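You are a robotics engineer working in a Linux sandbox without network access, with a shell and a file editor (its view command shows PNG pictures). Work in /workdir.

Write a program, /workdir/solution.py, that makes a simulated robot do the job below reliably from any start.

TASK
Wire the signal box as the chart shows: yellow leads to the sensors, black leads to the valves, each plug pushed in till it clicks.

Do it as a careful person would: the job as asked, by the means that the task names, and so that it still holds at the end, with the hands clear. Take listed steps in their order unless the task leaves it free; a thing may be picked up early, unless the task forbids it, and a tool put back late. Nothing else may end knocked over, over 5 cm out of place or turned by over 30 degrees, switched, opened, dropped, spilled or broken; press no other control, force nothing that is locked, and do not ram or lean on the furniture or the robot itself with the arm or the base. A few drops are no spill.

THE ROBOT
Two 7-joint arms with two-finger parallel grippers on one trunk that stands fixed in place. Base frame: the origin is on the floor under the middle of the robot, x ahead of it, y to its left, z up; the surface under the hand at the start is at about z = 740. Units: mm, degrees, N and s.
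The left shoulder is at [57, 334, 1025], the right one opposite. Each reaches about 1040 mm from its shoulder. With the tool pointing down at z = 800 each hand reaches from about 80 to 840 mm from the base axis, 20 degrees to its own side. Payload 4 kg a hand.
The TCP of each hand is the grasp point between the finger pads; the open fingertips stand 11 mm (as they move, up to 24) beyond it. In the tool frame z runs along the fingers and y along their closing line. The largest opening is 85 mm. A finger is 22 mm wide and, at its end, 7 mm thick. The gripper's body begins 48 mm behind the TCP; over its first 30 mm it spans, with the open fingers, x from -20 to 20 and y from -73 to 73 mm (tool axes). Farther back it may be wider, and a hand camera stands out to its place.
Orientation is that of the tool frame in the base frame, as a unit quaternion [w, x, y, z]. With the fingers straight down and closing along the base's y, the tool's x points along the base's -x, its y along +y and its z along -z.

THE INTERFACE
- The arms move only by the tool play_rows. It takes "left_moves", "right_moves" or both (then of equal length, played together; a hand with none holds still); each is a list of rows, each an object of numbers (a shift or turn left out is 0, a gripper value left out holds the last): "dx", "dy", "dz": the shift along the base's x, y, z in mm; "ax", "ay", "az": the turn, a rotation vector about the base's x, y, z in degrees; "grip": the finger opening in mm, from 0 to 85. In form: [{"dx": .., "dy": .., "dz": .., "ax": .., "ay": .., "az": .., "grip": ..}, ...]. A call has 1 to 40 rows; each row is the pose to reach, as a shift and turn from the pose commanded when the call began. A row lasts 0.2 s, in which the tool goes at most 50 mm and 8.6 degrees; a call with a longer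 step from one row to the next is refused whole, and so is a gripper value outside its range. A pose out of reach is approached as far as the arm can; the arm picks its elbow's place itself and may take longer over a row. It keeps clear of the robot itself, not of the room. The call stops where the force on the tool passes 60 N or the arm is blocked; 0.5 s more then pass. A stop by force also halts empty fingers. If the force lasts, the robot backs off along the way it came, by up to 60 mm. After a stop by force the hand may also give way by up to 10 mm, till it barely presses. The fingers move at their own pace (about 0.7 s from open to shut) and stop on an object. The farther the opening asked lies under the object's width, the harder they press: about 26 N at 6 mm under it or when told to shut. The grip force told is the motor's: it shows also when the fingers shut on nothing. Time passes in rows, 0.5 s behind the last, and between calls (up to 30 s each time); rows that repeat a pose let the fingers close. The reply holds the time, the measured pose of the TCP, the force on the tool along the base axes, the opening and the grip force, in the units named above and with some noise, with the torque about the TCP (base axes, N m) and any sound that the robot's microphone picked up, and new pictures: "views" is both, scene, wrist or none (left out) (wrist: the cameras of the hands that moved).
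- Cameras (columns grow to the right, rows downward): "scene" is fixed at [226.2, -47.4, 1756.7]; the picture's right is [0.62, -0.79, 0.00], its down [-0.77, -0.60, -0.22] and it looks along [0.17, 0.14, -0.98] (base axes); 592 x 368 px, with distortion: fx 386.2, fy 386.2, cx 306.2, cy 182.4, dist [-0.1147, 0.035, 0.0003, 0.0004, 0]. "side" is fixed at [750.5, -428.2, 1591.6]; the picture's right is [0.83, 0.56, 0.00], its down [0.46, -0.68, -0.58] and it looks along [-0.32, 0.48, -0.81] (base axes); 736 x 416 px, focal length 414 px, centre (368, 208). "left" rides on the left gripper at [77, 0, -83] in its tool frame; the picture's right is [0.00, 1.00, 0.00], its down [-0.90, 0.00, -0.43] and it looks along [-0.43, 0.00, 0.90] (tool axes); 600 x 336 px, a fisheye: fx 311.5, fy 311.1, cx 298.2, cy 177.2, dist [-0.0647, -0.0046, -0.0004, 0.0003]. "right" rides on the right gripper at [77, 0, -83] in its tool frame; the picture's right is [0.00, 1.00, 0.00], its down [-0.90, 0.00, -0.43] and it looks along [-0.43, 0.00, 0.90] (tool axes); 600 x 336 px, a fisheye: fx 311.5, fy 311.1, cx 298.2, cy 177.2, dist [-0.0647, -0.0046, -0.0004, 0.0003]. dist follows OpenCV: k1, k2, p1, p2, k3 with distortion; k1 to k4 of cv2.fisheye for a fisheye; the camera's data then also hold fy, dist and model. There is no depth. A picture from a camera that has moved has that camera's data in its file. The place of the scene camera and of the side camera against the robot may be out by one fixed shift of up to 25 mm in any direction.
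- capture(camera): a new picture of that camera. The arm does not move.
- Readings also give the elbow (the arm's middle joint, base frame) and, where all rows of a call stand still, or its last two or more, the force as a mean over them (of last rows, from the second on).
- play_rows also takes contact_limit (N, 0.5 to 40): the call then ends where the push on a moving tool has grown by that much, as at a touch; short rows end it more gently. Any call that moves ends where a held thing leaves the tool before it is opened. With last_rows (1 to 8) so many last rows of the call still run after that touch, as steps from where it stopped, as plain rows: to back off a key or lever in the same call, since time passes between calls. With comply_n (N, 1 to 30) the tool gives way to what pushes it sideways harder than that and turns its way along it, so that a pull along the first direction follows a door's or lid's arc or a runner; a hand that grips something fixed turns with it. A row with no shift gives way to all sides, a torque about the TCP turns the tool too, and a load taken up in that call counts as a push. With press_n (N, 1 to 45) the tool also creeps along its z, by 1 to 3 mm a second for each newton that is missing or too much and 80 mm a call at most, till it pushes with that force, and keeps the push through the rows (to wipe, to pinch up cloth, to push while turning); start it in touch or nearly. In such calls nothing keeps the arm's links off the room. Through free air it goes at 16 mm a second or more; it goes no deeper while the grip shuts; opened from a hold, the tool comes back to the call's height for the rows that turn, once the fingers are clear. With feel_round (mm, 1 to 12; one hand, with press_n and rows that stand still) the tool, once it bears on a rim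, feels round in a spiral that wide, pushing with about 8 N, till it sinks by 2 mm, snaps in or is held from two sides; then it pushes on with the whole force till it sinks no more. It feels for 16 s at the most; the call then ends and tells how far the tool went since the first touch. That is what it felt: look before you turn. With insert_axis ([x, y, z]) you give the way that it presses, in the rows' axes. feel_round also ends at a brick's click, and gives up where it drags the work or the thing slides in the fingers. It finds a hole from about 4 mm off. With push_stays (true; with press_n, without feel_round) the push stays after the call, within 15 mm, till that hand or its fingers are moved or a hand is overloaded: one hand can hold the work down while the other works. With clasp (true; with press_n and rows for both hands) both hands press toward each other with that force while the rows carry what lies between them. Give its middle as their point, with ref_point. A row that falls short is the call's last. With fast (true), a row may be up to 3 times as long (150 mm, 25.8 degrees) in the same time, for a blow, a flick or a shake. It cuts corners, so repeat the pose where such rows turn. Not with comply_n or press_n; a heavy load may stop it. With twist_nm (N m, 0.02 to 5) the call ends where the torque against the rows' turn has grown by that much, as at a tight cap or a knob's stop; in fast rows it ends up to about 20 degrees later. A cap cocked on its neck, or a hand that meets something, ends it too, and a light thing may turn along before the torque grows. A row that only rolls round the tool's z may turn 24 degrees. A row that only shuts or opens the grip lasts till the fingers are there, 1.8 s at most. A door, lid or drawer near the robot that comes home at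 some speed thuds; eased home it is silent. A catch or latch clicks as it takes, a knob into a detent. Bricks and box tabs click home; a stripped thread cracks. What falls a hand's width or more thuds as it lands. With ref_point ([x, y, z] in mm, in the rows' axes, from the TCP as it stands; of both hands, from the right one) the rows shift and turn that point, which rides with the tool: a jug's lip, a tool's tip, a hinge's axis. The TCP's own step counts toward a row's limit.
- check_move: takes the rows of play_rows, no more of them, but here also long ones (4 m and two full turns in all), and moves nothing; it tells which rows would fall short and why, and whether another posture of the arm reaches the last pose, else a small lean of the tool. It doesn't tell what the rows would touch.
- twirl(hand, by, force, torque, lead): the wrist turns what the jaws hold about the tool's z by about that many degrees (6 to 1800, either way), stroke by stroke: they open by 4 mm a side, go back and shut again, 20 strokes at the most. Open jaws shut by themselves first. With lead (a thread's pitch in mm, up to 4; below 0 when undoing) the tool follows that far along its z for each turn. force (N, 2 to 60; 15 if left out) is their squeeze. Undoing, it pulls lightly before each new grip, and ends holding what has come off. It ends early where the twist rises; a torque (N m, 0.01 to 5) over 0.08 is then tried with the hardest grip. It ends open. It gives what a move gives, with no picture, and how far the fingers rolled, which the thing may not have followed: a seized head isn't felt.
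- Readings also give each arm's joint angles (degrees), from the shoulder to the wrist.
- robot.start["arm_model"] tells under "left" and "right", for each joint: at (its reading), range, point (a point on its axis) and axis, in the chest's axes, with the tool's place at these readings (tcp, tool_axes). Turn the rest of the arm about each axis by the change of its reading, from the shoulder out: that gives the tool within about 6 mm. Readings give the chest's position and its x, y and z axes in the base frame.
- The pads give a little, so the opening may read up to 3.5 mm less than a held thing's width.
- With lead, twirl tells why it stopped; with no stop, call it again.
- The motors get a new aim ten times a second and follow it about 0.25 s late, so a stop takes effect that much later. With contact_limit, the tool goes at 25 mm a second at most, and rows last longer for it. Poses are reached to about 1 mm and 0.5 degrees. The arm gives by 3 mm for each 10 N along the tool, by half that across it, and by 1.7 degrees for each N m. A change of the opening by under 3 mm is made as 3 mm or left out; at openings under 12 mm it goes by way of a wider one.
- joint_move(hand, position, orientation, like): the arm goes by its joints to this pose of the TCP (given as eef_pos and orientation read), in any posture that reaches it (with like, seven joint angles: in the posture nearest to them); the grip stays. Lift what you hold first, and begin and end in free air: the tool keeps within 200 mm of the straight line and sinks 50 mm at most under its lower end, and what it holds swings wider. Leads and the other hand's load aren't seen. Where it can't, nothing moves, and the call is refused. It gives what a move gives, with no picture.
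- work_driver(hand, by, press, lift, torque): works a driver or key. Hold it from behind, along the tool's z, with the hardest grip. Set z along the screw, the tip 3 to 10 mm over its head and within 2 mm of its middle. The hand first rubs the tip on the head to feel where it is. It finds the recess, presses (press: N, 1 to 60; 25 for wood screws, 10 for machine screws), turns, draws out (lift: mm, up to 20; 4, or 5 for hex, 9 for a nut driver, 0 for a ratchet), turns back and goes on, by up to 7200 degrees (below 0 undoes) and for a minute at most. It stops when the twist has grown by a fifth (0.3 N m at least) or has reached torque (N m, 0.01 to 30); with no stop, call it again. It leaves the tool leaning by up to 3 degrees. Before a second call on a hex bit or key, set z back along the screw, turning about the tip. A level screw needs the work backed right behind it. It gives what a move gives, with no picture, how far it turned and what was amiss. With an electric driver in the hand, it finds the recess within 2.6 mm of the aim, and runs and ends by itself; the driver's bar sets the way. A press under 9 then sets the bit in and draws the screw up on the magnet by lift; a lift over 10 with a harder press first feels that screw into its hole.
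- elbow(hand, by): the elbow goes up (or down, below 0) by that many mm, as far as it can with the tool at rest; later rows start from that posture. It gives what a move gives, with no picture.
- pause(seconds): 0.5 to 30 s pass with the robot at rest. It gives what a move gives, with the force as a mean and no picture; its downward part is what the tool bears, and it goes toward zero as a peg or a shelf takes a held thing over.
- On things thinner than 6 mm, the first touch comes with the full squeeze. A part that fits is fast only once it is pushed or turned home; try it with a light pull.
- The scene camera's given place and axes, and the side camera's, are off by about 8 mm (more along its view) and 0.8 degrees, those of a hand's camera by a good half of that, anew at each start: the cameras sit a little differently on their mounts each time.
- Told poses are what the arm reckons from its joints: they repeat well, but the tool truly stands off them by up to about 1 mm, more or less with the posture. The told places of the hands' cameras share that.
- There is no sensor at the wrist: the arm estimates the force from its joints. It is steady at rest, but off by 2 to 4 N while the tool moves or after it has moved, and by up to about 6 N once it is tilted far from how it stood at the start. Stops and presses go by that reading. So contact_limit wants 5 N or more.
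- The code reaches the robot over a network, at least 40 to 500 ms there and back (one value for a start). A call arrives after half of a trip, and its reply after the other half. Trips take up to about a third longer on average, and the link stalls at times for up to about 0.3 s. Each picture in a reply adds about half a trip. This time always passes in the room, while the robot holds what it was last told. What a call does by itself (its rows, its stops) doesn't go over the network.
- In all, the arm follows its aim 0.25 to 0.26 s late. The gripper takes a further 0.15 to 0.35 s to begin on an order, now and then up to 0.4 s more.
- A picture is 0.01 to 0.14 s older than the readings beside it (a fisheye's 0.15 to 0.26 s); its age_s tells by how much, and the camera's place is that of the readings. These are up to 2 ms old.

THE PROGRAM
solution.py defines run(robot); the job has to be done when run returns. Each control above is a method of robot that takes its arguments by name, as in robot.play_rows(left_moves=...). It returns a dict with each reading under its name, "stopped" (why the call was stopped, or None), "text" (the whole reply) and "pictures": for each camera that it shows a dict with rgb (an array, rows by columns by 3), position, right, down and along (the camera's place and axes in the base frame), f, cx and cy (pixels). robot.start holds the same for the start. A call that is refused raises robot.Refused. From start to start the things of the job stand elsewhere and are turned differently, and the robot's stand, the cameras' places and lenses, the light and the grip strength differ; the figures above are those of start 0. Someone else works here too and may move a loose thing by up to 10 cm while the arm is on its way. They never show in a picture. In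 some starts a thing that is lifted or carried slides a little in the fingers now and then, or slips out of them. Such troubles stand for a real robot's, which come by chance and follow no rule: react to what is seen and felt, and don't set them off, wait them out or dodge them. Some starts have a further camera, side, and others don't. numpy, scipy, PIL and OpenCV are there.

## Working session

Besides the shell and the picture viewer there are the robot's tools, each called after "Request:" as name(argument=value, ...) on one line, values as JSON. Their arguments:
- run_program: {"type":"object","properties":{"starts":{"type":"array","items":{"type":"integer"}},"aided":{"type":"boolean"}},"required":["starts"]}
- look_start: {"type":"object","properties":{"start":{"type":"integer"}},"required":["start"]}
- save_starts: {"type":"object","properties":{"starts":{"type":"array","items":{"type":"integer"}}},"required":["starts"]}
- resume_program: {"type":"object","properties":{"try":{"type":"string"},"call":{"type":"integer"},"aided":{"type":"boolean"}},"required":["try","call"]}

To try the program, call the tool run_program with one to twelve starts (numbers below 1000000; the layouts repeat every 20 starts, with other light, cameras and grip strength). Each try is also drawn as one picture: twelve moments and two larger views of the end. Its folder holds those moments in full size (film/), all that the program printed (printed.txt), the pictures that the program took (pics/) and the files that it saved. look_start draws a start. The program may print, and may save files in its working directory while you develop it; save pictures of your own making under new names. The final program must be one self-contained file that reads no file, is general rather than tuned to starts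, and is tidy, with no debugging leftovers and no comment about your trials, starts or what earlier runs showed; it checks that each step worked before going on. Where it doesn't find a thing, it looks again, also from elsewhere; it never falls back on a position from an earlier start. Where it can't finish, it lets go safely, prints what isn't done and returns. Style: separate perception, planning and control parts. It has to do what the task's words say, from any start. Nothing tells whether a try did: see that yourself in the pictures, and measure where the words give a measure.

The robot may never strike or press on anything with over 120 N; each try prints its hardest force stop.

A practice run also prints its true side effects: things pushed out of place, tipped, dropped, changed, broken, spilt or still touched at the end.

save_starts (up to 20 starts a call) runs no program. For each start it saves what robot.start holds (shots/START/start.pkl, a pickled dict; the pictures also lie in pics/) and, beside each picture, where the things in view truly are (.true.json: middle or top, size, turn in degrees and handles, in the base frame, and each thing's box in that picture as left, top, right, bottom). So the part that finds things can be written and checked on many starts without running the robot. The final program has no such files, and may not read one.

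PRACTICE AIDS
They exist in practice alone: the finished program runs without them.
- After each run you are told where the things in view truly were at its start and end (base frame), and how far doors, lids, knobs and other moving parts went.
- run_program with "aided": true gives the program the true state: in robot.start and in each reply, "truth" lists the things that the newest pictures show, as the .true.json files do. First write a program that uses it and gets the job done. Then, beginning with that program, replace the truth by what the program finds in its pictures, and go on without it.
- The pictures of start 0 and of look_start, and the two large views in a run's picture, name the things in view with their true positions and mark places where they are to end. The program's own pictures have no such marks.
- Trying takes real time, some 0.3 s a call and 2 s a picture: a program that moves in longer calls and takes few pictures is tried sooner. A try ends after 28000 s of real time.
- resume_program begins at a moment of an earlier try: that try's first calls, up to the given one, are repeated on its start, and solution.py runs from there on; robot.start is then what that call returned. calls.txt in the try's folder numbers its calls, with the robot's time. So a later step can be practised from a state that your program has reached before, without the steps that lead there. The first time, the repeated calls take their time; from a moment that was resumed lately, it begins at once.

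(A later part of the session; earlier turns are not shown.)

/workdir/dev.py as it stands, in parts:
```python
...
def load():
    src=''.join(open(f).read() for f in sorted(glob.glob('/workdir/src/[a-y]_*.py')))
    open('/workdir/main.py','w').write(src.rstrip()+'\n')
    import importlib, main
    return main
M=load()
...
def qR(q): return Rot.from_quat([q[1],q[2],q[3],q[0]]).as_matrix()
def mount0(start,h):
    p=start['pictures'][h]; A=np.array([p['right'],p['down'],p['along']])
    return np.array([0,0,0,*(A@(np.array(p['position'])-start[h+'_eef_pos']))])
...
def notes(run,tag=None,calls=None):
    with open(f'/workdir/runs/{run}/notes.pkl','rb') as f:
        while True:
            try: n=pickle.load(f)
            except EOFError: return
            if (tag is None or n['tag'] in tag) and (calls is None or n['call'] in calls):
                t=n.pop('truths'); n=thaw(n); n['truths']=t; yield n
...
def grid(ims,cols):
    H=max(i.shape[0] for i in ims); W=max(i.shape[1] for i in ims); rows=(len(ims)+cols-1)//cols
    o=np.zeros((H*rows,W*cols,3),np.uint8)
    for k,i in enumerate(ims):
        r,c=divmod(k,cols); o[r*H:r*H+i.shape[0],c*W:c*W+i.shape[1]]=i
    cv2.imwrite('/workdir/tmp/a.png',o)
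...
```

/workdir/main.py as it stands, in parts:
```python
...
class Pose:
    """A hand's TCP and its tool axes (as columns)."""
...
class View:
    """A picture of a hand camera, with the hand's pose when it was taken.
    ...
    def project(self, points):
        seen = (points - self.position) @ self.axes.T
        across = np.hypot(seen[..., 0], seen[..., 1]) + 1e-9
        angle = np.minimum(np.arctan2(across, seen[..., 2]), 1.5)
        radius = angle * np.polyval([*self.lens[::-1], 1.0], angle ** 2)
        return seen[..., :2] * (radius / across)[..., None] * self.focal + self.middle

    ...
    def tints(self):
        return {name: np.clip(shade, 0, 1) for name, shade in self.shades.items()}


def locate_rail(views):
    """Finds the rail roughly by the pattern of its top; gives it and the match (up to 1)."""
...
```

View /workdir/tmp/a.png

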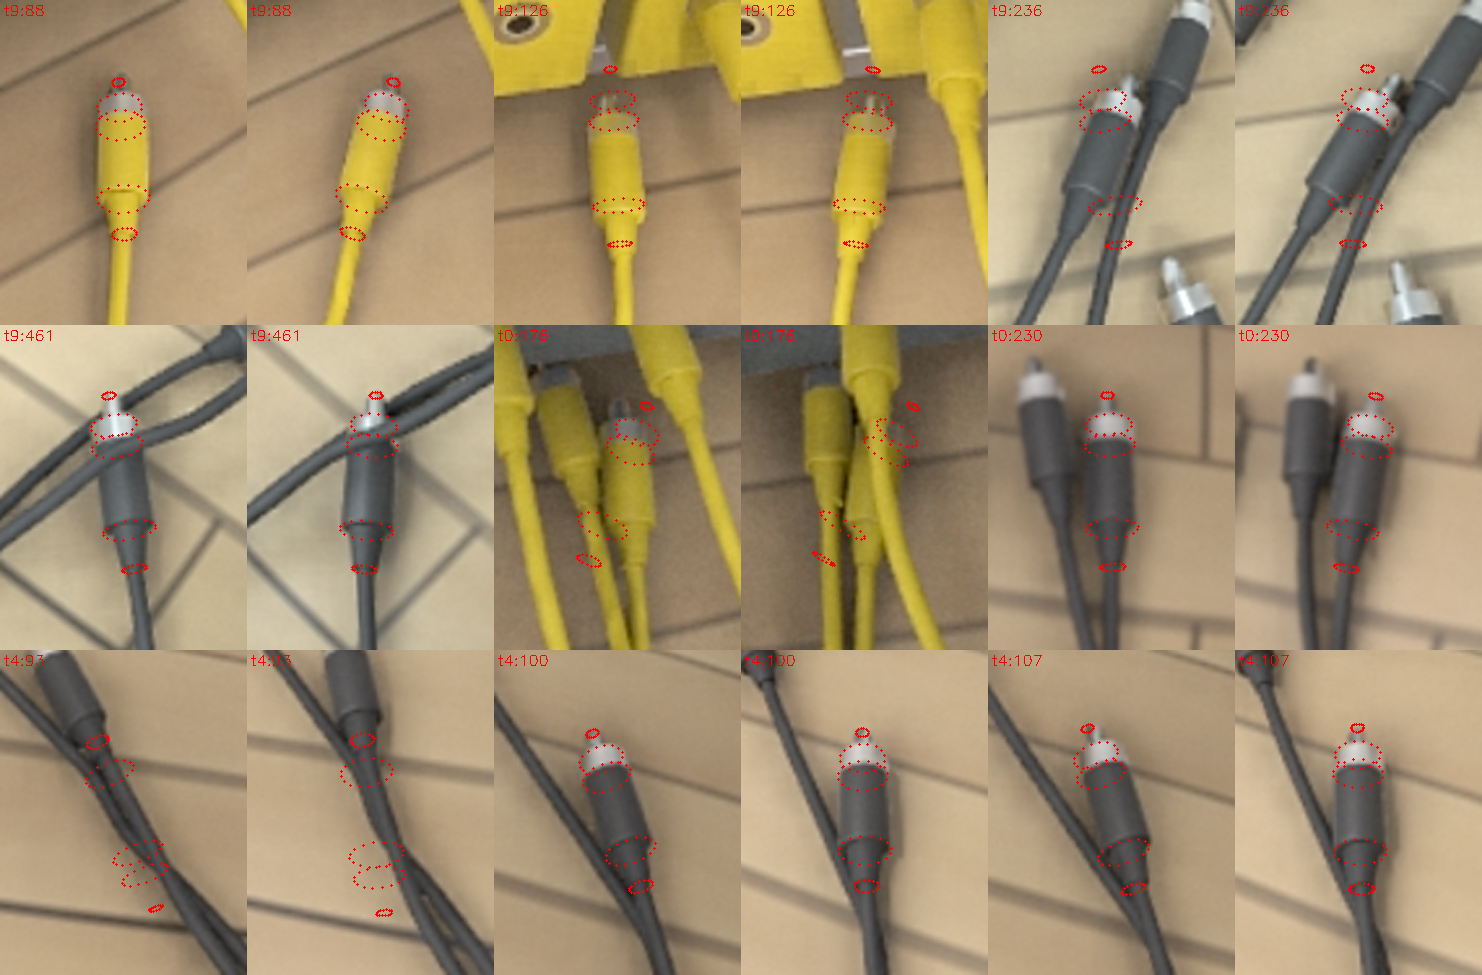

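```bash
cd /workdir; cat > t8.py <<'EOF'
from dev import *
for s in range(20):
    st=pickle.load(open(f'shots/{s}/start.pkl','rb')); out=[]
    V=[M.View(st['pictures'][h],M.Pose(np.array(st[h+'_eef_pos']),qR(st[h+'_orientation'])),85,mount0(st,h)) for h in M.HANDS]
    rail,sc=M.locate_rail(V)
    for v in V:
        v.rail=rail; k=(v.rgb/np.maximum(v.balanced,1e-6))[200,300]; out.append('%s r/b %.2f'%(k.round().astype(int),k[0]/k[2]))
    print(s,'%.2f'%sc,*out)
ims=[]
for r,c in(('008_start9',236),('008_start0',230),('008_start4',100),('008_start9',461)):
    n=next(notes(r,['close'],[c])); v=n['views'][0]; c=v.project(n['guess'].centre).astype(int)
    R,G,B=np.moveaxis(v.balanced,-1,0)
    for L in (v.tints['black'],(B-R)/.22,(B-R)/(B+R)/.28):
        L=np.clip(L,0,1)[max(c[1]-60,0):c[1]+60,c[0]-60:c[0]+60][::-1,::-1]; ims.append(np.dstack([cv2.resize(255*L,None,fx=2,fy=2).astype(np.uint8)]*3))
for r,c in(('008_start9',233),('008_start0',227),('008_start4',97),('008_start9',458)):
    n=next(notes(r,['survey'],[c])); v=n['views'][1+2*(r[-1]!='4')]
    R,G,B=np.moveaxis(v.balanced,-1,0)
    for L in (v.tints['black'],(B-R)/.22,(B-R)/(B+R)/.28):
        L=np.clip(L,0,1)[130:,180:420][::-1,::-1]; ims.append(np.dstack([(255*L).astype(np.uint8)]*3))
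grid(ims,6)
EOF
python t8.py
```

```text
0 0.85 [151 124  88] r/b 1.72 [150 125  93] r/b 1.62
1 0.63 [189 156 111] r/b 1.70 [202 162 117] r/b 1.73
2 0.76 [183 149 107] r/b 1.71 [206 167 119] r/b 1.73
3 0.82 [172 142  97] r/b 1.77 [180 146 100] r/b 1.79
4 0.56 [170 143 100] r/b 1.69 [163 136  99] r/b 1.65
5 0.87 [181 148 100] r/b 1.81 [170 142 102] r/b 1.66
6 0.61 [190 157 114] r/b 1.67 [183 149 109] r/b 1.68
7 0.61 [199 164 117] r/b 1.69 [202 165 118] r/b 1.71
8 0.71 [208 173 125] r/b 1.66 [178 151 112] r/b 1.58
9 0.74 [181 146 101] r/b 1.80 [180 164 123] r/b 1.46
10 0.67 [199 171 123] r/b 1.61 [205 175 131] r/b 1.57
11 0.73 [216 184 132] r/b 1.63 [185 156 110] r/b 1.68
12 0.81 [171 148 110] r/b 1.55 [184 161 123] r/b 1.50
13 0.67 [168 141  98] r/b 1.71 [167 144 104] r/b 1.60
14 0.63 [185 143  94] r/b 1.97 [195 154 107] r/b 1.82
15 0.62 [186 162 118] r/b 1.58 [170 143 105] r/b 1.62
16 0.70 [186 157 113] r/b 1.64 [190 157 115] r/b 1.65
17 0.77 [190 165 126] r/b 1.50 [176 153 119] r/b 1.48
18 0.60 [216 180 129] r/b 1.68 [223 186 137] r/b 1.62
19 0.74 [194 162 113] r/b 1.71 [193 163 118] r/b 1.64/workdir/t8.py:13: RuntimeWarning: invalid value encountered in divide
  for L in (v.tints['black'],(B-R)/.22,(B-R)/(B+R)/.28):
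/workdir/t8.py:18: RuntimeWarning: invalid value encountered in divide
  for L in (v.tints['black'],(B-R)/.22,(B-R)/(B+R)/.28):
```

View /workdir/tmp/a.png

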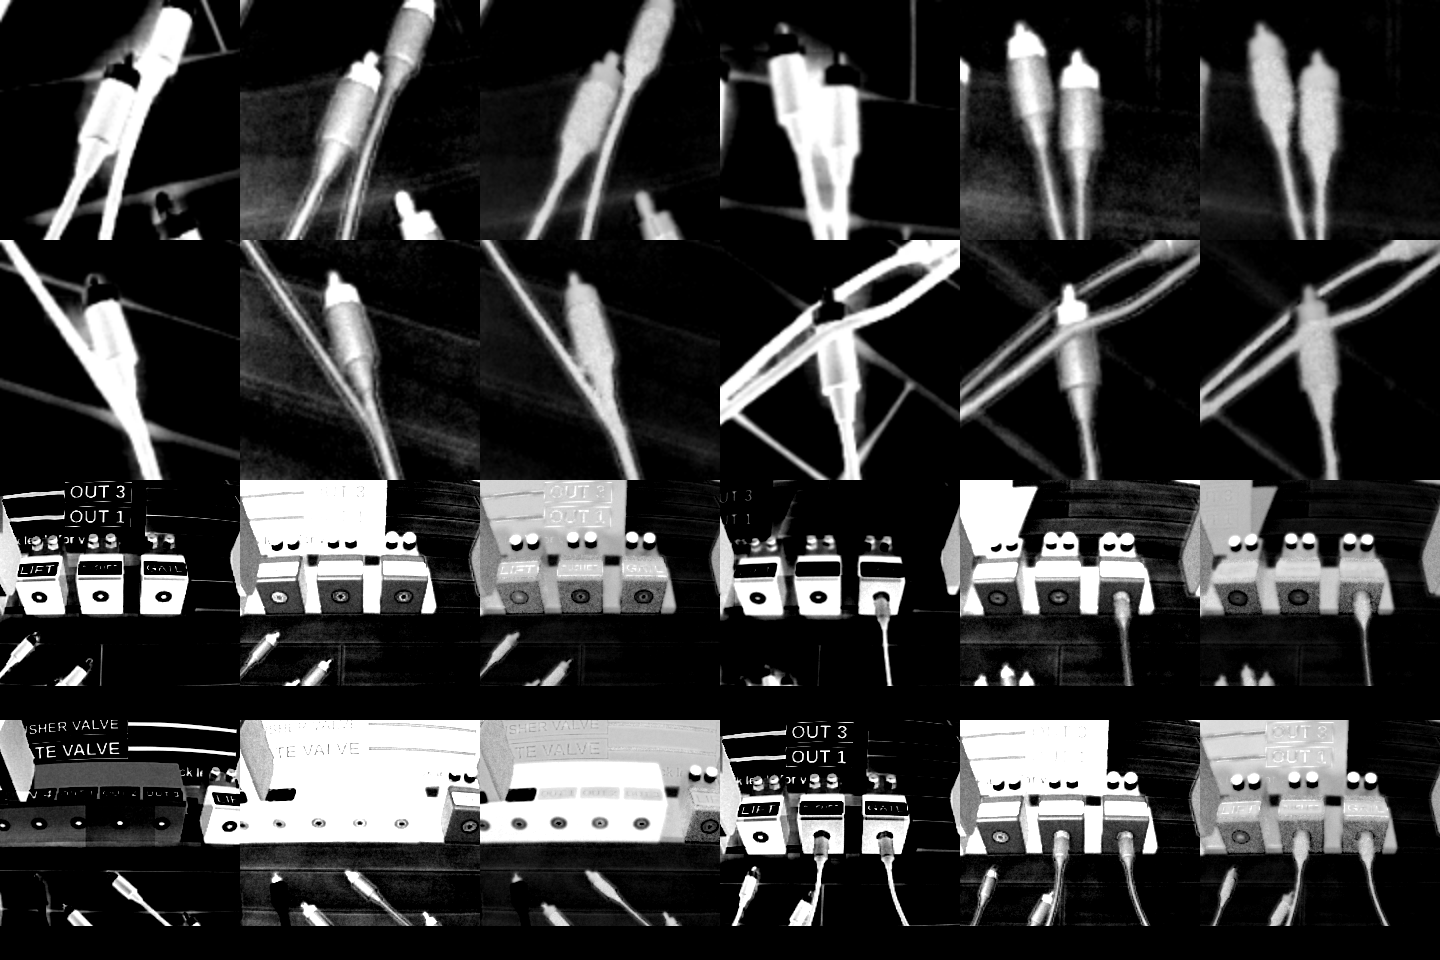

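```bash
cd /workdir; ls; wc -l src/*; cat build.sh mk.sh; cat src/a_base.py
```

```text
__pycache__
build.sh
caltest.py
cl.py
dev.py
exp
griptest.py
ih.py
lib.py
main.py
meas.py
meas2.py
meas3.py
mk.sh
pics
railtest.py
runs
shots
show.py
solution.py
src
src_v1
start0
summ.py
sv.py
t1.py
t2.py
t3.py
t4.py
t5.py
t6.py
t7.py
t8.py
tmp
up.py
  178 src/a_base.py
  199 src/b_view.py
   89 src/c_chart.py
  292 src/d_leads.py
   97 src/e_plan.py
  253 src/f_ctrl.py
   36 src/z_dev.py
 1144 total
cd /workdir && cat src/[a-y]_*.py src/z_dev.py > solution.py && python -c "import solution"
#!/bin/sh
# mk.sh exp/file.py : build an experiment
cd /workdir; sh build.sh; cat "$1" >> solution.py
"""Wires the signal box as its chart shows.

The hand cameras find the rail of sensors, box and valves, are calibrated on
its sockets, and read the chart. Then, plug by plug: survey the bench, trace
which plugs share a lead, pick one up, and push it in till it clicks.

Lengths are in mm, angles in degrees, forces in N. The file has four parts:
the models of the things, perception, planning and control.
"""
import itertools
from dataclasses import dataclass, replace
from functools import cached_property, lru_cache

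import cv2
import numpy as np
from scipy import ndimage, optimize
from scipy.spatial.transform import Rotation

# =============================================================================
# Models: the rail, the plugs and the gripper
# =============================================================================

HANDS = ("left", "right")
COLOURS = ("yellow", "black")
UP = np.array([0.0, 0.0, 1.0])

# Places of the sockets along the rail, to the left of the box's middle one.
SOCKETS = np.array([330, 280, 230, 180, 120, 80, 40, 0, -40, -80, -120, -190, -250, -310.0])
DEVICES = {"yellow": (0, 1, 2, 3), "black": (11, 12, 13)}
PORTS = {"yellow": (4, 5, 6, 7), "black": (8, 9, 10)}
BENCH_Z = 740.0
SOCKET_HEIGHT = 42.0        # over the bench
RAIL_TOP = 24.5             # over the sockets

# A plug is measured along its axis from the middle of its barrel.
BARREL_RADIUS = 6.5
BARREL_END = 11.3
COLLAR_END = 17.5
PIN_END = 26.5
BOOT_END = -21.5
PLUG_SHAPE = ((BOOT_END, -11.4, -BARREL_END, COLLAR_END, 17.6, PIN_END), (3.0, 4.5, 6.5, 6.2, 1.8, 1.8))
CABLE_RADIUS = 2.2
CABLE_LENGTH = 415.0

FINGER_HALF_WIDTH = 11.0


def unit(vector):
    return vector / np.linalg.norm(vector, axis=-1, keepdims=True)


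def distances(first, second):
    """From each of the first points to each of the second, seen from above."""
    return np.linalg.norm(first[:, None, :2] - second[None, :, :2], axis=-1)


def wrap(angle):
    return (angle + 180.0) % 360.0 - 180.0


def frame(yaw=0.0, pitch=0.0, roll=0.0):
    """Axes (ahead, left, up) as columns; a positive pitch raises the first."""
    (cy, cp, cr), (sy, sp, sr) = np.cos(np.radians([yaw, pitch, roll])), np.sin(np.radians([yaw, pitch, roll]))
    return np.array([[cy * cp, -sy * cr - cy * sp * sr, sy * sr - cy * sp * cr],
                     [sy * cp, cy * cr - sy * sp * sr, -cy * sr - sy * sp * cr],
                     [sp, cp * sr, cp * cr]])


def bearing(vector):
    return np.degrees(np.arctan2(vector[1], vector[0]))


def tool_frame(yaw=0.0, pitch=0.0, roll=0.0):
    """Axes of a tool that points down, its camera behind it; pitch swings it ahead."""
    return frame(yaw, pitch, roll) * [-1.0, 1.0, -1.0]


def fingertip(opening):
    """How far the fingertips stand beyond the TCP."""
    return 24.3 - 13.3 * (opening / 85.0) ** 2.6


@lru_cache(None)
def finger_hulls(opening):
    """Corners of convex hulls round the fingers and their links, in tool axes."""
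    tip, half = fingertip(opening), opening / 2
    pad = ((half, tip), (half + 7.5, tip), (half, tip - 38), (half + 15, tip - 20), (half + 15, tip - 38))
    links = ((half + 1, tip - 37), (half + 13, tip - 37), (half + 32, tip - 46),
             (half + 34, tip - 58), (12, -75), (42, -75))
    return [np.array([(x, side * y, z) for x in (-reach, reach) for y, z in outline])
            for side in (1, -1) for reach, outline in ((FINGER_HALF_WIDTH, pad), (19, links))]


@dataclass
class Rail:
    """The row of sockets. Its own axes: ahead (into them), left, up from the middle one."""
    origin: np.ndarray
    yaw: float

    @cached_property
    def axes(self):
        return frame(self.yaw)

    @property
    def bench(self):
        return self.origin[2] - SOCKET_HEIGHT

    def point(self, ahead, left, up=0.0):
        return self.origin + np.stack(np.broadcast_arrays(ahead, left, up), -1) @ self.axes.T

    def local(self, points):
        return (points - self.origin) @ self.axes

    def socket(self, index):
        return self.point(0.0, SOCKETS[index])

    def seated(self, index):
        """The plug as it sits in that socket."""
        return Plug(self.point(-COLLAR_END, SOCKETS[index]), self.yaw, socket=index)


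@dataclass(eq=False)
class Plug:
    centre: np.ndarray
    yaw: float
    pitch: float = 0.0
    score: float = 1.0
    socket: int = None

    @cached_property
    def axes(self):
        return frame(self.yaw, self.pitch)

    def point(self, ahead, left=0.0, up=0.0):
        return self.centre + np.stack(np.broadcast_arrays(ahead, left, up), -1) @ self.axes.T


@dataclass
class Pose:
    """A hand's TCP and its tool axes (as columns)."""
    tcp: np.ndarray
    tool: np.ndarray

    def shifted(self, by):
        return Pose(self.tcp + by, self.tool)


@dataclass
class Hold:
    """How a plug sits in a hand: its centre in tool axes, and the tool's pitch against it."""
    centre: np.ndarray
    pitch: float

    def pose(self, plug, roll=0.0):
        """The hand's pose that brings the held plug there, rolled about the plug's axis."""
        tool = frame(plug.yaw, plug.pitch, roll) @ tool_frame(pitch=self.pitch)
        return Pose(plug.centre - tool @ self.centre, tool)


@dataclass(eq=False)
class Lead:
    """Two plugs, and where their cable lies from the first to the second."""
    colour: str
    plugs: tuple
    cable: np.ndarray
    doubt: float = 0.0

    def cable_from(self, plug):
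        return self.cable if plug is self.plugs[0] else self.cable[::-1]


@dataclass(frozen=True)
class Wire:
    """One row of the chart."""
    colour: str
    sockets: tuple
```

```bash
cd /workdir; cat src/b_view.py src/c_chart.py
```

```text
# =============================================================================
# Perception
# =============================================================================

class View:
    """A picture of a hand camera, with the hand's pose when it was taken.

    mount holds the camera's turn against its told axes (a rotation vector)
    and its place from the TCP, in those axes; rail is where that arm finds it.
    """

    def __init__(self, picture, pose, opening, mount, rail=None):
        self.rgb = picture["rgb"].astype(np.float32)
        self.focal = np.array([picture["f"], picture.get("fy", picture["f"])])
        self.middle = np.array([picture["cx"], picture["cy"]])
        self.lens = np.asarray(picture["dist"], float)
        self.told_axes = np.array([picture[key] for key in ("right", "down", "along")], float)
        self.pose, self.opening = pose, opening
        self.place(mount, rail)

    def place(self, mount, rail):
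        self.rail = rail
        self.axes = Rotation.from_rotvec(mount[:3]).as_matrix() @ self.told_axes
        self.position = self.pose.tcp + mount[3:] @ self.told_axes

    def project(self, points):
        seen = (points - self.position) @ self.axes.T
        across = np.hypot(seen[..., 0], seen[..., 1]) + 1e-9
        angle = np.minimum(np.arctan2(across, seen[..., 2]), 1.5)
        radius = angle * np.polyval([*self.lens[::-1], 1.0], angle ** 2)
        return seen[..., :2] * (radius / across)[..., None] * self.focal + self.middle

    def shadow(self, point, height):
        """The points at that height which these hide."""
        return point + (point - self.position) * (height - point[..., 2:]) / (point[..., 2:] - self.position[2])

    def sample(self, layer, points):
        """Values of a layer of this picture at points in the room (two or more axes of them)."""
        pixels = self.project(points).astype(np.float32)
        values = cv2.remap(layer, pixels.reshape(-1, pixels.shape[-2], 2), None, cv2.INTER_LINEAR)
        return values.reshape(pixels.shape[:-1] + layer.shape[2:])

    @cached_property
    def clear(self):
        """1 where the picture shows the room, 0 on the fingers and round the rim."""
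        rows, columns = np.indices(self.rgb.shape[:2])
        inside = np.hypot(columns - self.middle[0], rows - self.middle[1]) < 0.92 * self.focal[0]
        inside[:2] = inside[-2:] = inside[:, :2] = inside[:, -2:] = False
        mask = inside.astype(np.uint8)
        for hull in finger_hulls(round(self.opening)):
            pixels = self.project(self.pose.tcp + hull @ self.pose.tool.T).round().astype(np.int32)
            cv2.fillConvexPoly(mask, cv2.convexHull(pixels), 0)
        return cv2.erode(mask, np.ones((3, 3), np.uint8)).astype(np.float32)

    @cached_property
    def sharp(self):
        """Like clear, but fading out toward the fingers and the picture's blurred rim."""
        rows, columns = np.indices(self.rgb.shape[:2])
        radius = np.hypot(columns - self.middle[0], rows - self.middle[1]) / self.focal[0]
        margin = cv2.distanceTransform(self.clear.astype(np.uint8), cv2.DIST_L2, 3)
        return (np.clip(margin / 12, 0, 1) ** 2 * np.exp(-(radius / 0.6) ** 4)).astype(np.float32)

    @cached_property
    def balanced(self):
        """The picture with the bench's own colour scaled to 1."""
        bench = self.rail.point(*np.meshgrid(np.arange(-300, -10, 5.0), np.arange(-400, 400, 5.0)), -SOCKET_HEIGHT)
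        seen = self.sample(self.clear, bench) > 0.99
        weight = np.linalg.norm(bench[seen] - self.position, axis=1) ** -3
        colours = self.sample(self.rgb, bench)[seen]
        order = colours.argsort(0)
        middle = (weight[order].cumsum(0) < weight.sum() / 2).sum(0)
        return self.rgb / colours[order[middle, range(3)], range(3)]

    @cached_property
    def shades(self):
        """How far each pixel looks like a yellow lead, a black lead or bare metal: 0 not, 1 surely."""
        red, green, blue = np.moveaxis(self.balanced, -1, 0)
        yellow = ((green - blue) - 0.8 * (red - green)) / (red + green + 0.1)
        size = int(14 * self.focal[0] / (self.position[2] - self.rail.bench)) * 2 + 1
        ground = cv2.morphologyEx(cv2.blur(red, (3, 3)), cv2.MORPH_CLOSE, np.ones((size, size), np.uint8))
        black = 1 - red / np.clip(ground, 0.55, 1.05)
        return {"yellow": (yellow - 0.03) / 0.3, "black": (black - 0.25) / 0.43,
                "metal": np.minimum((blue - red - 0.15) / 0.3, 1) * np.clip((blue - 0.55) / 0.35, 0, 1)}

    @cached_property
    def tints(self):
        return {name: np.clip(shade, 0, 1) for name, shade in self.shades.items()}


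def locate_rail(views):
    """Finds the rail roughly by the pattern of its top; gives it and the match (up to 1)."""
    def features(image):
        red, green, blue = np.log(np.moveaxis(image, -1, 0) + 12)
        return np.dstack([(red + green + blue) / 3, 2 * (green - blue), 2 * (red - green)])

    cell, deepest, leftmost = 2.0, 66.0, 356.0
    ahead, left = np.meshgrid(np.arange(deepest, 0, -cell), np.arange(leftmost, -336, -cell), indexing="ij")
    pattern = np.zeros(ahead.shape + (3,), np.float32)
    pattern[(abs(left) < 141) & (ahead < 64)] = (90, 100, 112)
    for index, place in enumerate(SOCKETS):
        off = abs(left - place)
        if index in DEVICES["yellow"]:
            pattern[(off < 20) & (ahead < 32)] = (190, 165, 40)
        if index in DEVICES["black"]:
            pattern[(off < 20) & (ahead < 30)] = (30, 30, 30)
        label = (170, 150, 45) if index in PORTS["yellow"] else (180, 178, 172)
        pattern[(off < 18.5) & (ahead > 7) & (ahead < 24)] = label
    known = (pattern[..., 0] > 0).astype(np.float32)

    height = BENCH_Z + SOCKET_HEIGHT
    x, y = np.meshgrid(np.arange(950, 400, -cell), np.arange(640, -640, -cell), indexing="ij")
    best, match = None, -1.0
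    for yaw in np.arange(-15, 15.1, 1.5):
        plane = np.dstack([x, y, np.full_like(x, height + RAIL_TOP)]) @ frame(yaw).T
        nearest = np.argmin([abs(plane[..., 1] - view.position[1]) for view in views], 0)
        top = np.choose(nearest[..., None], [view.sample(view.rgb, plane) for view in views])
        scores = cv2.matchTemplate(features(top), features(pattern), cv2.TM_CCOEFF_NORMED, mask=known)
        scores[~(abs(scores) <= 1)] = -1
        at = np.unravel_index(scores.argmax(), scores.shape)
        if scores[at] > match:
            best = Rail(frame(yaw) @ [x[at] - deepest, y[at] - leftmost, height], yaw)
            match = scores[at]
    return best, match


def find_socket(view, index, search):
    """Where an empty socket is seen on the rail's face, within search of its place, or None."""
    cell, radii = 0.5, (-1.0, 3.0, 4.0, 7.5, 10.2)      # hole, steel rim, brass ring, housing
    span = np.arange(-10.5, 10.51, cell)
    distance = np.hypot(*np.meshgrid(span, span))
    zones = [np.clip((distance - inner) / cell + 0.5, 0, 1) * np.clip((outer - distance) / cell + 0.5, 0, 1)
             for inner, outer in zip(radii, radii[1:])]
    margin = len(span) // 2

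    def mean(image, zone):
        return cv2.filter2D(image, -1, zone / zone.sum())[margin:-margin, margin:-margin]

    steps = np.arange(-10.5 - search, 10.51 + search, cell)
    left, up = np.meshgrid(steps, steps)
    face = np.sqrt(view.sample(view.rgb, view.rail.point(0.0, SOCKETS[index] + left, up)))
    whole = sum(zones)
    overall = mean(face, whole)
    means = [mean(face, zone) for zone in zones]
    variance = mean((face ** 2).sum(-1), whole) - (overall ** 2).sum(-1)
    explained = sum(zone.sum() * ((m - overall) ** 2).sum(-1) for zone, m in zip(zones, means))
    fit = explained / whole.sum() / (variance + 0.02) * (means[2].sum(-1) > means[0].sum(-1) + 1)
    row, column = np.unravel_index(fit.argmax(), fit.shape)
    if fit[row, column] < 0.55 or not (0 < row < len(fit) - 1 and 0 < column < len(fit) - 1):
        return None

    def summit(at, before, peak, after):
        return (at + 0.5 * (before - after) / (before - 2 * peak + after - 1e-9)) * cell - search

    return view.rail.point(0.0, SOCKETS[index] + summit(column, *fit[row, column - 1:column + 2]),
                           summit(row, *fit[row - 1:row + 2, column]))


def sockets_in_sight(view):
    places = view.rail.point(0.0, SOCKETS)
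    rays = (places - view.position) @ view.rail.axes
    distance = np.linalg.norm(rays, axis=1)
    unhidden = view.sample(view.clear, places[None])[0] > 0.99
    return np.flatnonzero(unhidden & (distance < 330) & (rays[:, 0] > 0.4 * distance))


def calibrate(views, rail, mount):
    """Fits a camera's mount and the rail's place to the sockets seen in its views.

    Gives the rail, the mount and the number of sightings that agree with them.
    """
    def apply(values):
        fitted = Rail(values[:3], values[3])
        for view in views:
            view.place(values[4:], fitted)
        return fitted

    def errors(values):
        fitted = apply(values)
        misses = [view.project(fitted.point(0.0, SOCKETS[indices])) - pixels
                  for view, indices, pixels in sightings]
        doubt = (values[4:] - mount) / np.repeat([0.03, 15.0], 3)
        return np.concatenate([miss.ravel() for miss in misses] + [doubt])

    values = np.array([*rail.origin, rail.yaw, *mount])
    for search in (14, 5, 2):
        apply(values)
        sightings = []
        for view in views:
            found = {index: find_socket(view, index, search) for index in sockets_in_sight(view)}
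            found = {index: place for index, place in found.items() if place is not None}
            if found:
                sightings.append((view, list(found), view.project(np.array(list(found.values())))))
        if len(sightings) < 3:
            return rail, mount, 0
        values = optimize.least_squares(errors, values, loss="soft_l1", f_scale=0.7, x_scale="jac").x
    misses = np.linalg.norm(errors(values)[:-6].reshape(-1, 2), axis=1)
    return apply(values), values[4:], int((misses < 1.2).sum())


def ink(channel, shape):
    """How dark the strokes narrower than shape are against their paper (0 to 1), and that paper."""
    paper = cv2.morphologyEx(channel, cv2.MORPH_CLOSE, np.ones(shape, np.uint8))
    return 1 - (channel + 1) / (paper + 1), paper


def chart_rows(view):
    """Each row of the chart as (colour of its line, writing at its left, writing at its right)."""
    up, left = np.meshgrid(np.arange(340, -20, -1.0), np.arange(420, -420, -1.0), indexing="ij")
    board = view.rail.point(110 + 0.25 * up, left, up - SOCKET_HEIGHT)
    sheet = view.sample(view.rgb, board)
    strokes, paper = ink(sheet[..., 2], (13, 1))
    bars = (strokes > 0.45) & (paper > 0.6 * np.percentile(paper, 90)) & (view.sample(view.clear, board) > 0.5)
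    bars = cv2.morphologyEx(bars.astype(np.uint8), cv2.MORPH_OPEN, np.ones((2, 21), np.uint8))
    labels, count = ndimage.label(bars)
    lines = []
    for label in range(1, count + 1):
        rows, columns = np.nonzero(labels == label)
        ends = np.array([columns.min(), columns.max()])
        if 80 < np.ptp(ends) < 200 and len(rows) > 2.5 * np.ptp(ends):
            red, _, blue = sheet[rows, columns].mean(0)
            bright = red > 0.6 * paper[rows, columns].mean() and red > 1.5 * blue
            lines.append((np.c_[ends, np.polyval(np.polyfit(columns, rows, 1), ends)],
                          "yellow" if bright else "black"))
    if lines:
        usual = np.median([ends[:, 0] for ends, _ in lines], 0)
        lines = [line for line in lines if abs(line[0][:, 0] - usual).max() < 25]
    if len(lines) < 4:
        return []
    lines.sort(key=lambda line: line[0][0, 1])
    pitch, begin, end, width = 44, 220, 410, 540
    upright = np.array([[(begin, pitch * (row + 0.5)), (end, pitch * (row + 0.5))] for row in range(len(lines))])
    warp, _ = cv2.findHomography(np.vstack([ends for ends, _ in lines]), np.vstack(upright))
    writing, _ = ink(cv2.warpPerspective(sheet[..., 0], warp, (width, pitch * len(lines))), (15, 15))
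    return [(colour, strip[:, :begin], strip[:, end:])
            for (_, colour), strip in zip(lines, np.split(writing, len(lines)))]


def socket_name(views, index):
    """The writing on a socket's label, from the view that faces it best; None if it is hidden."""
    ahead, left = np.meshgrid(np.arange(28, 2, -0.3), np.arange(22, -22, -0.3), indexing="ij")
    label = (abs(left) < 17.5) & (abs(ahead - 15) < 8.5)
    best, name = 0.0, None
    for view in views:
        top = view.rail.point(ahead, SOCKETS[index] + left, RAIL_TOP)
        ray = view.position - top.mean((0, 1))
        quality = ray[2] / np.linalg.norm(ray) ** 3
        if quality > best and view.sample(view.clear, top)[label].min() > 0.5:
            writing = ink(view.sample(view.rgb, top)[..., 0], (15, 15))[0] * label
            rows, columns = np.nonzero(label & (writing >= 0.55 * writing.max()))
            best, name = quality, writing[rows.min() - 2:rows.max() + 3, columns.min() - 2:columns.max() + 3]
    return name


def likeness(word, strip):
    """The best match of a word, at any size, within a strip; its last sign counts as much again."""
    best = 0.0
    for height, stretch in itertools.product(range(14, 33), (0.84, 0.92, 1.0, 1.08, 1.17)):
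        width = round(word.shape[1] * height / word.shape[0] * stretch)
        if height < width < strip.shape[1]:
            scaled = cv2.resize(word, (width, height), interpolation=cv2.INTER_AREA)
            last = width - round(0.8 * height)
            whole = cv2.matchTemplate(strip, scaled, cv2.TM_CCOEFF_NORMED)
            end = cv2.matchTemplate(strip[:, last:], scaled[:, last:], cv2.TM_CCOEFF_NORMED)
            at = np.unravel_index(whole.argmax(), whole.shape)
            best = max(best, whole[at] + cv2.dilate(end, np.ones((1, 3), np.uint8))[at])
    return best


def read_chart(chart_view, label_views):
    """The wires that the chart asks for, and by how much that reading beats the next best."""
    rows = chart_rows(chart_view)
    names = [socket_name(label_views, index) for index in range(len(SOCKETS))]
    wires, margin = [], np.inf
    for colour in COLOURS:
        own = [row for row in rows if row[0] == colour]
        if len(own) != len(DEVICES[colour]) or any(name is None for name in names):
            return [], 0.0
        columns = []
        for side, sockets in ((1, DEVICES[colour]), (2, PORTS[colour])):
            table = [{index: likeness(names[index], row[side]) for index in sockets} for row in own]
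            ranked = sorted((sum(entry[index] for entry, index in zip(table, order)), order)
                            for order in itertools.permutations(sockets))
            columns.append(ranked[-1][1])
            margin = min(margin, ranked[-1][0] - ranked[-2][0])
        wires += [Wire(colour, tuple(sorted(pair))) for pair in zip(*columns)]
    return wires, margin
```

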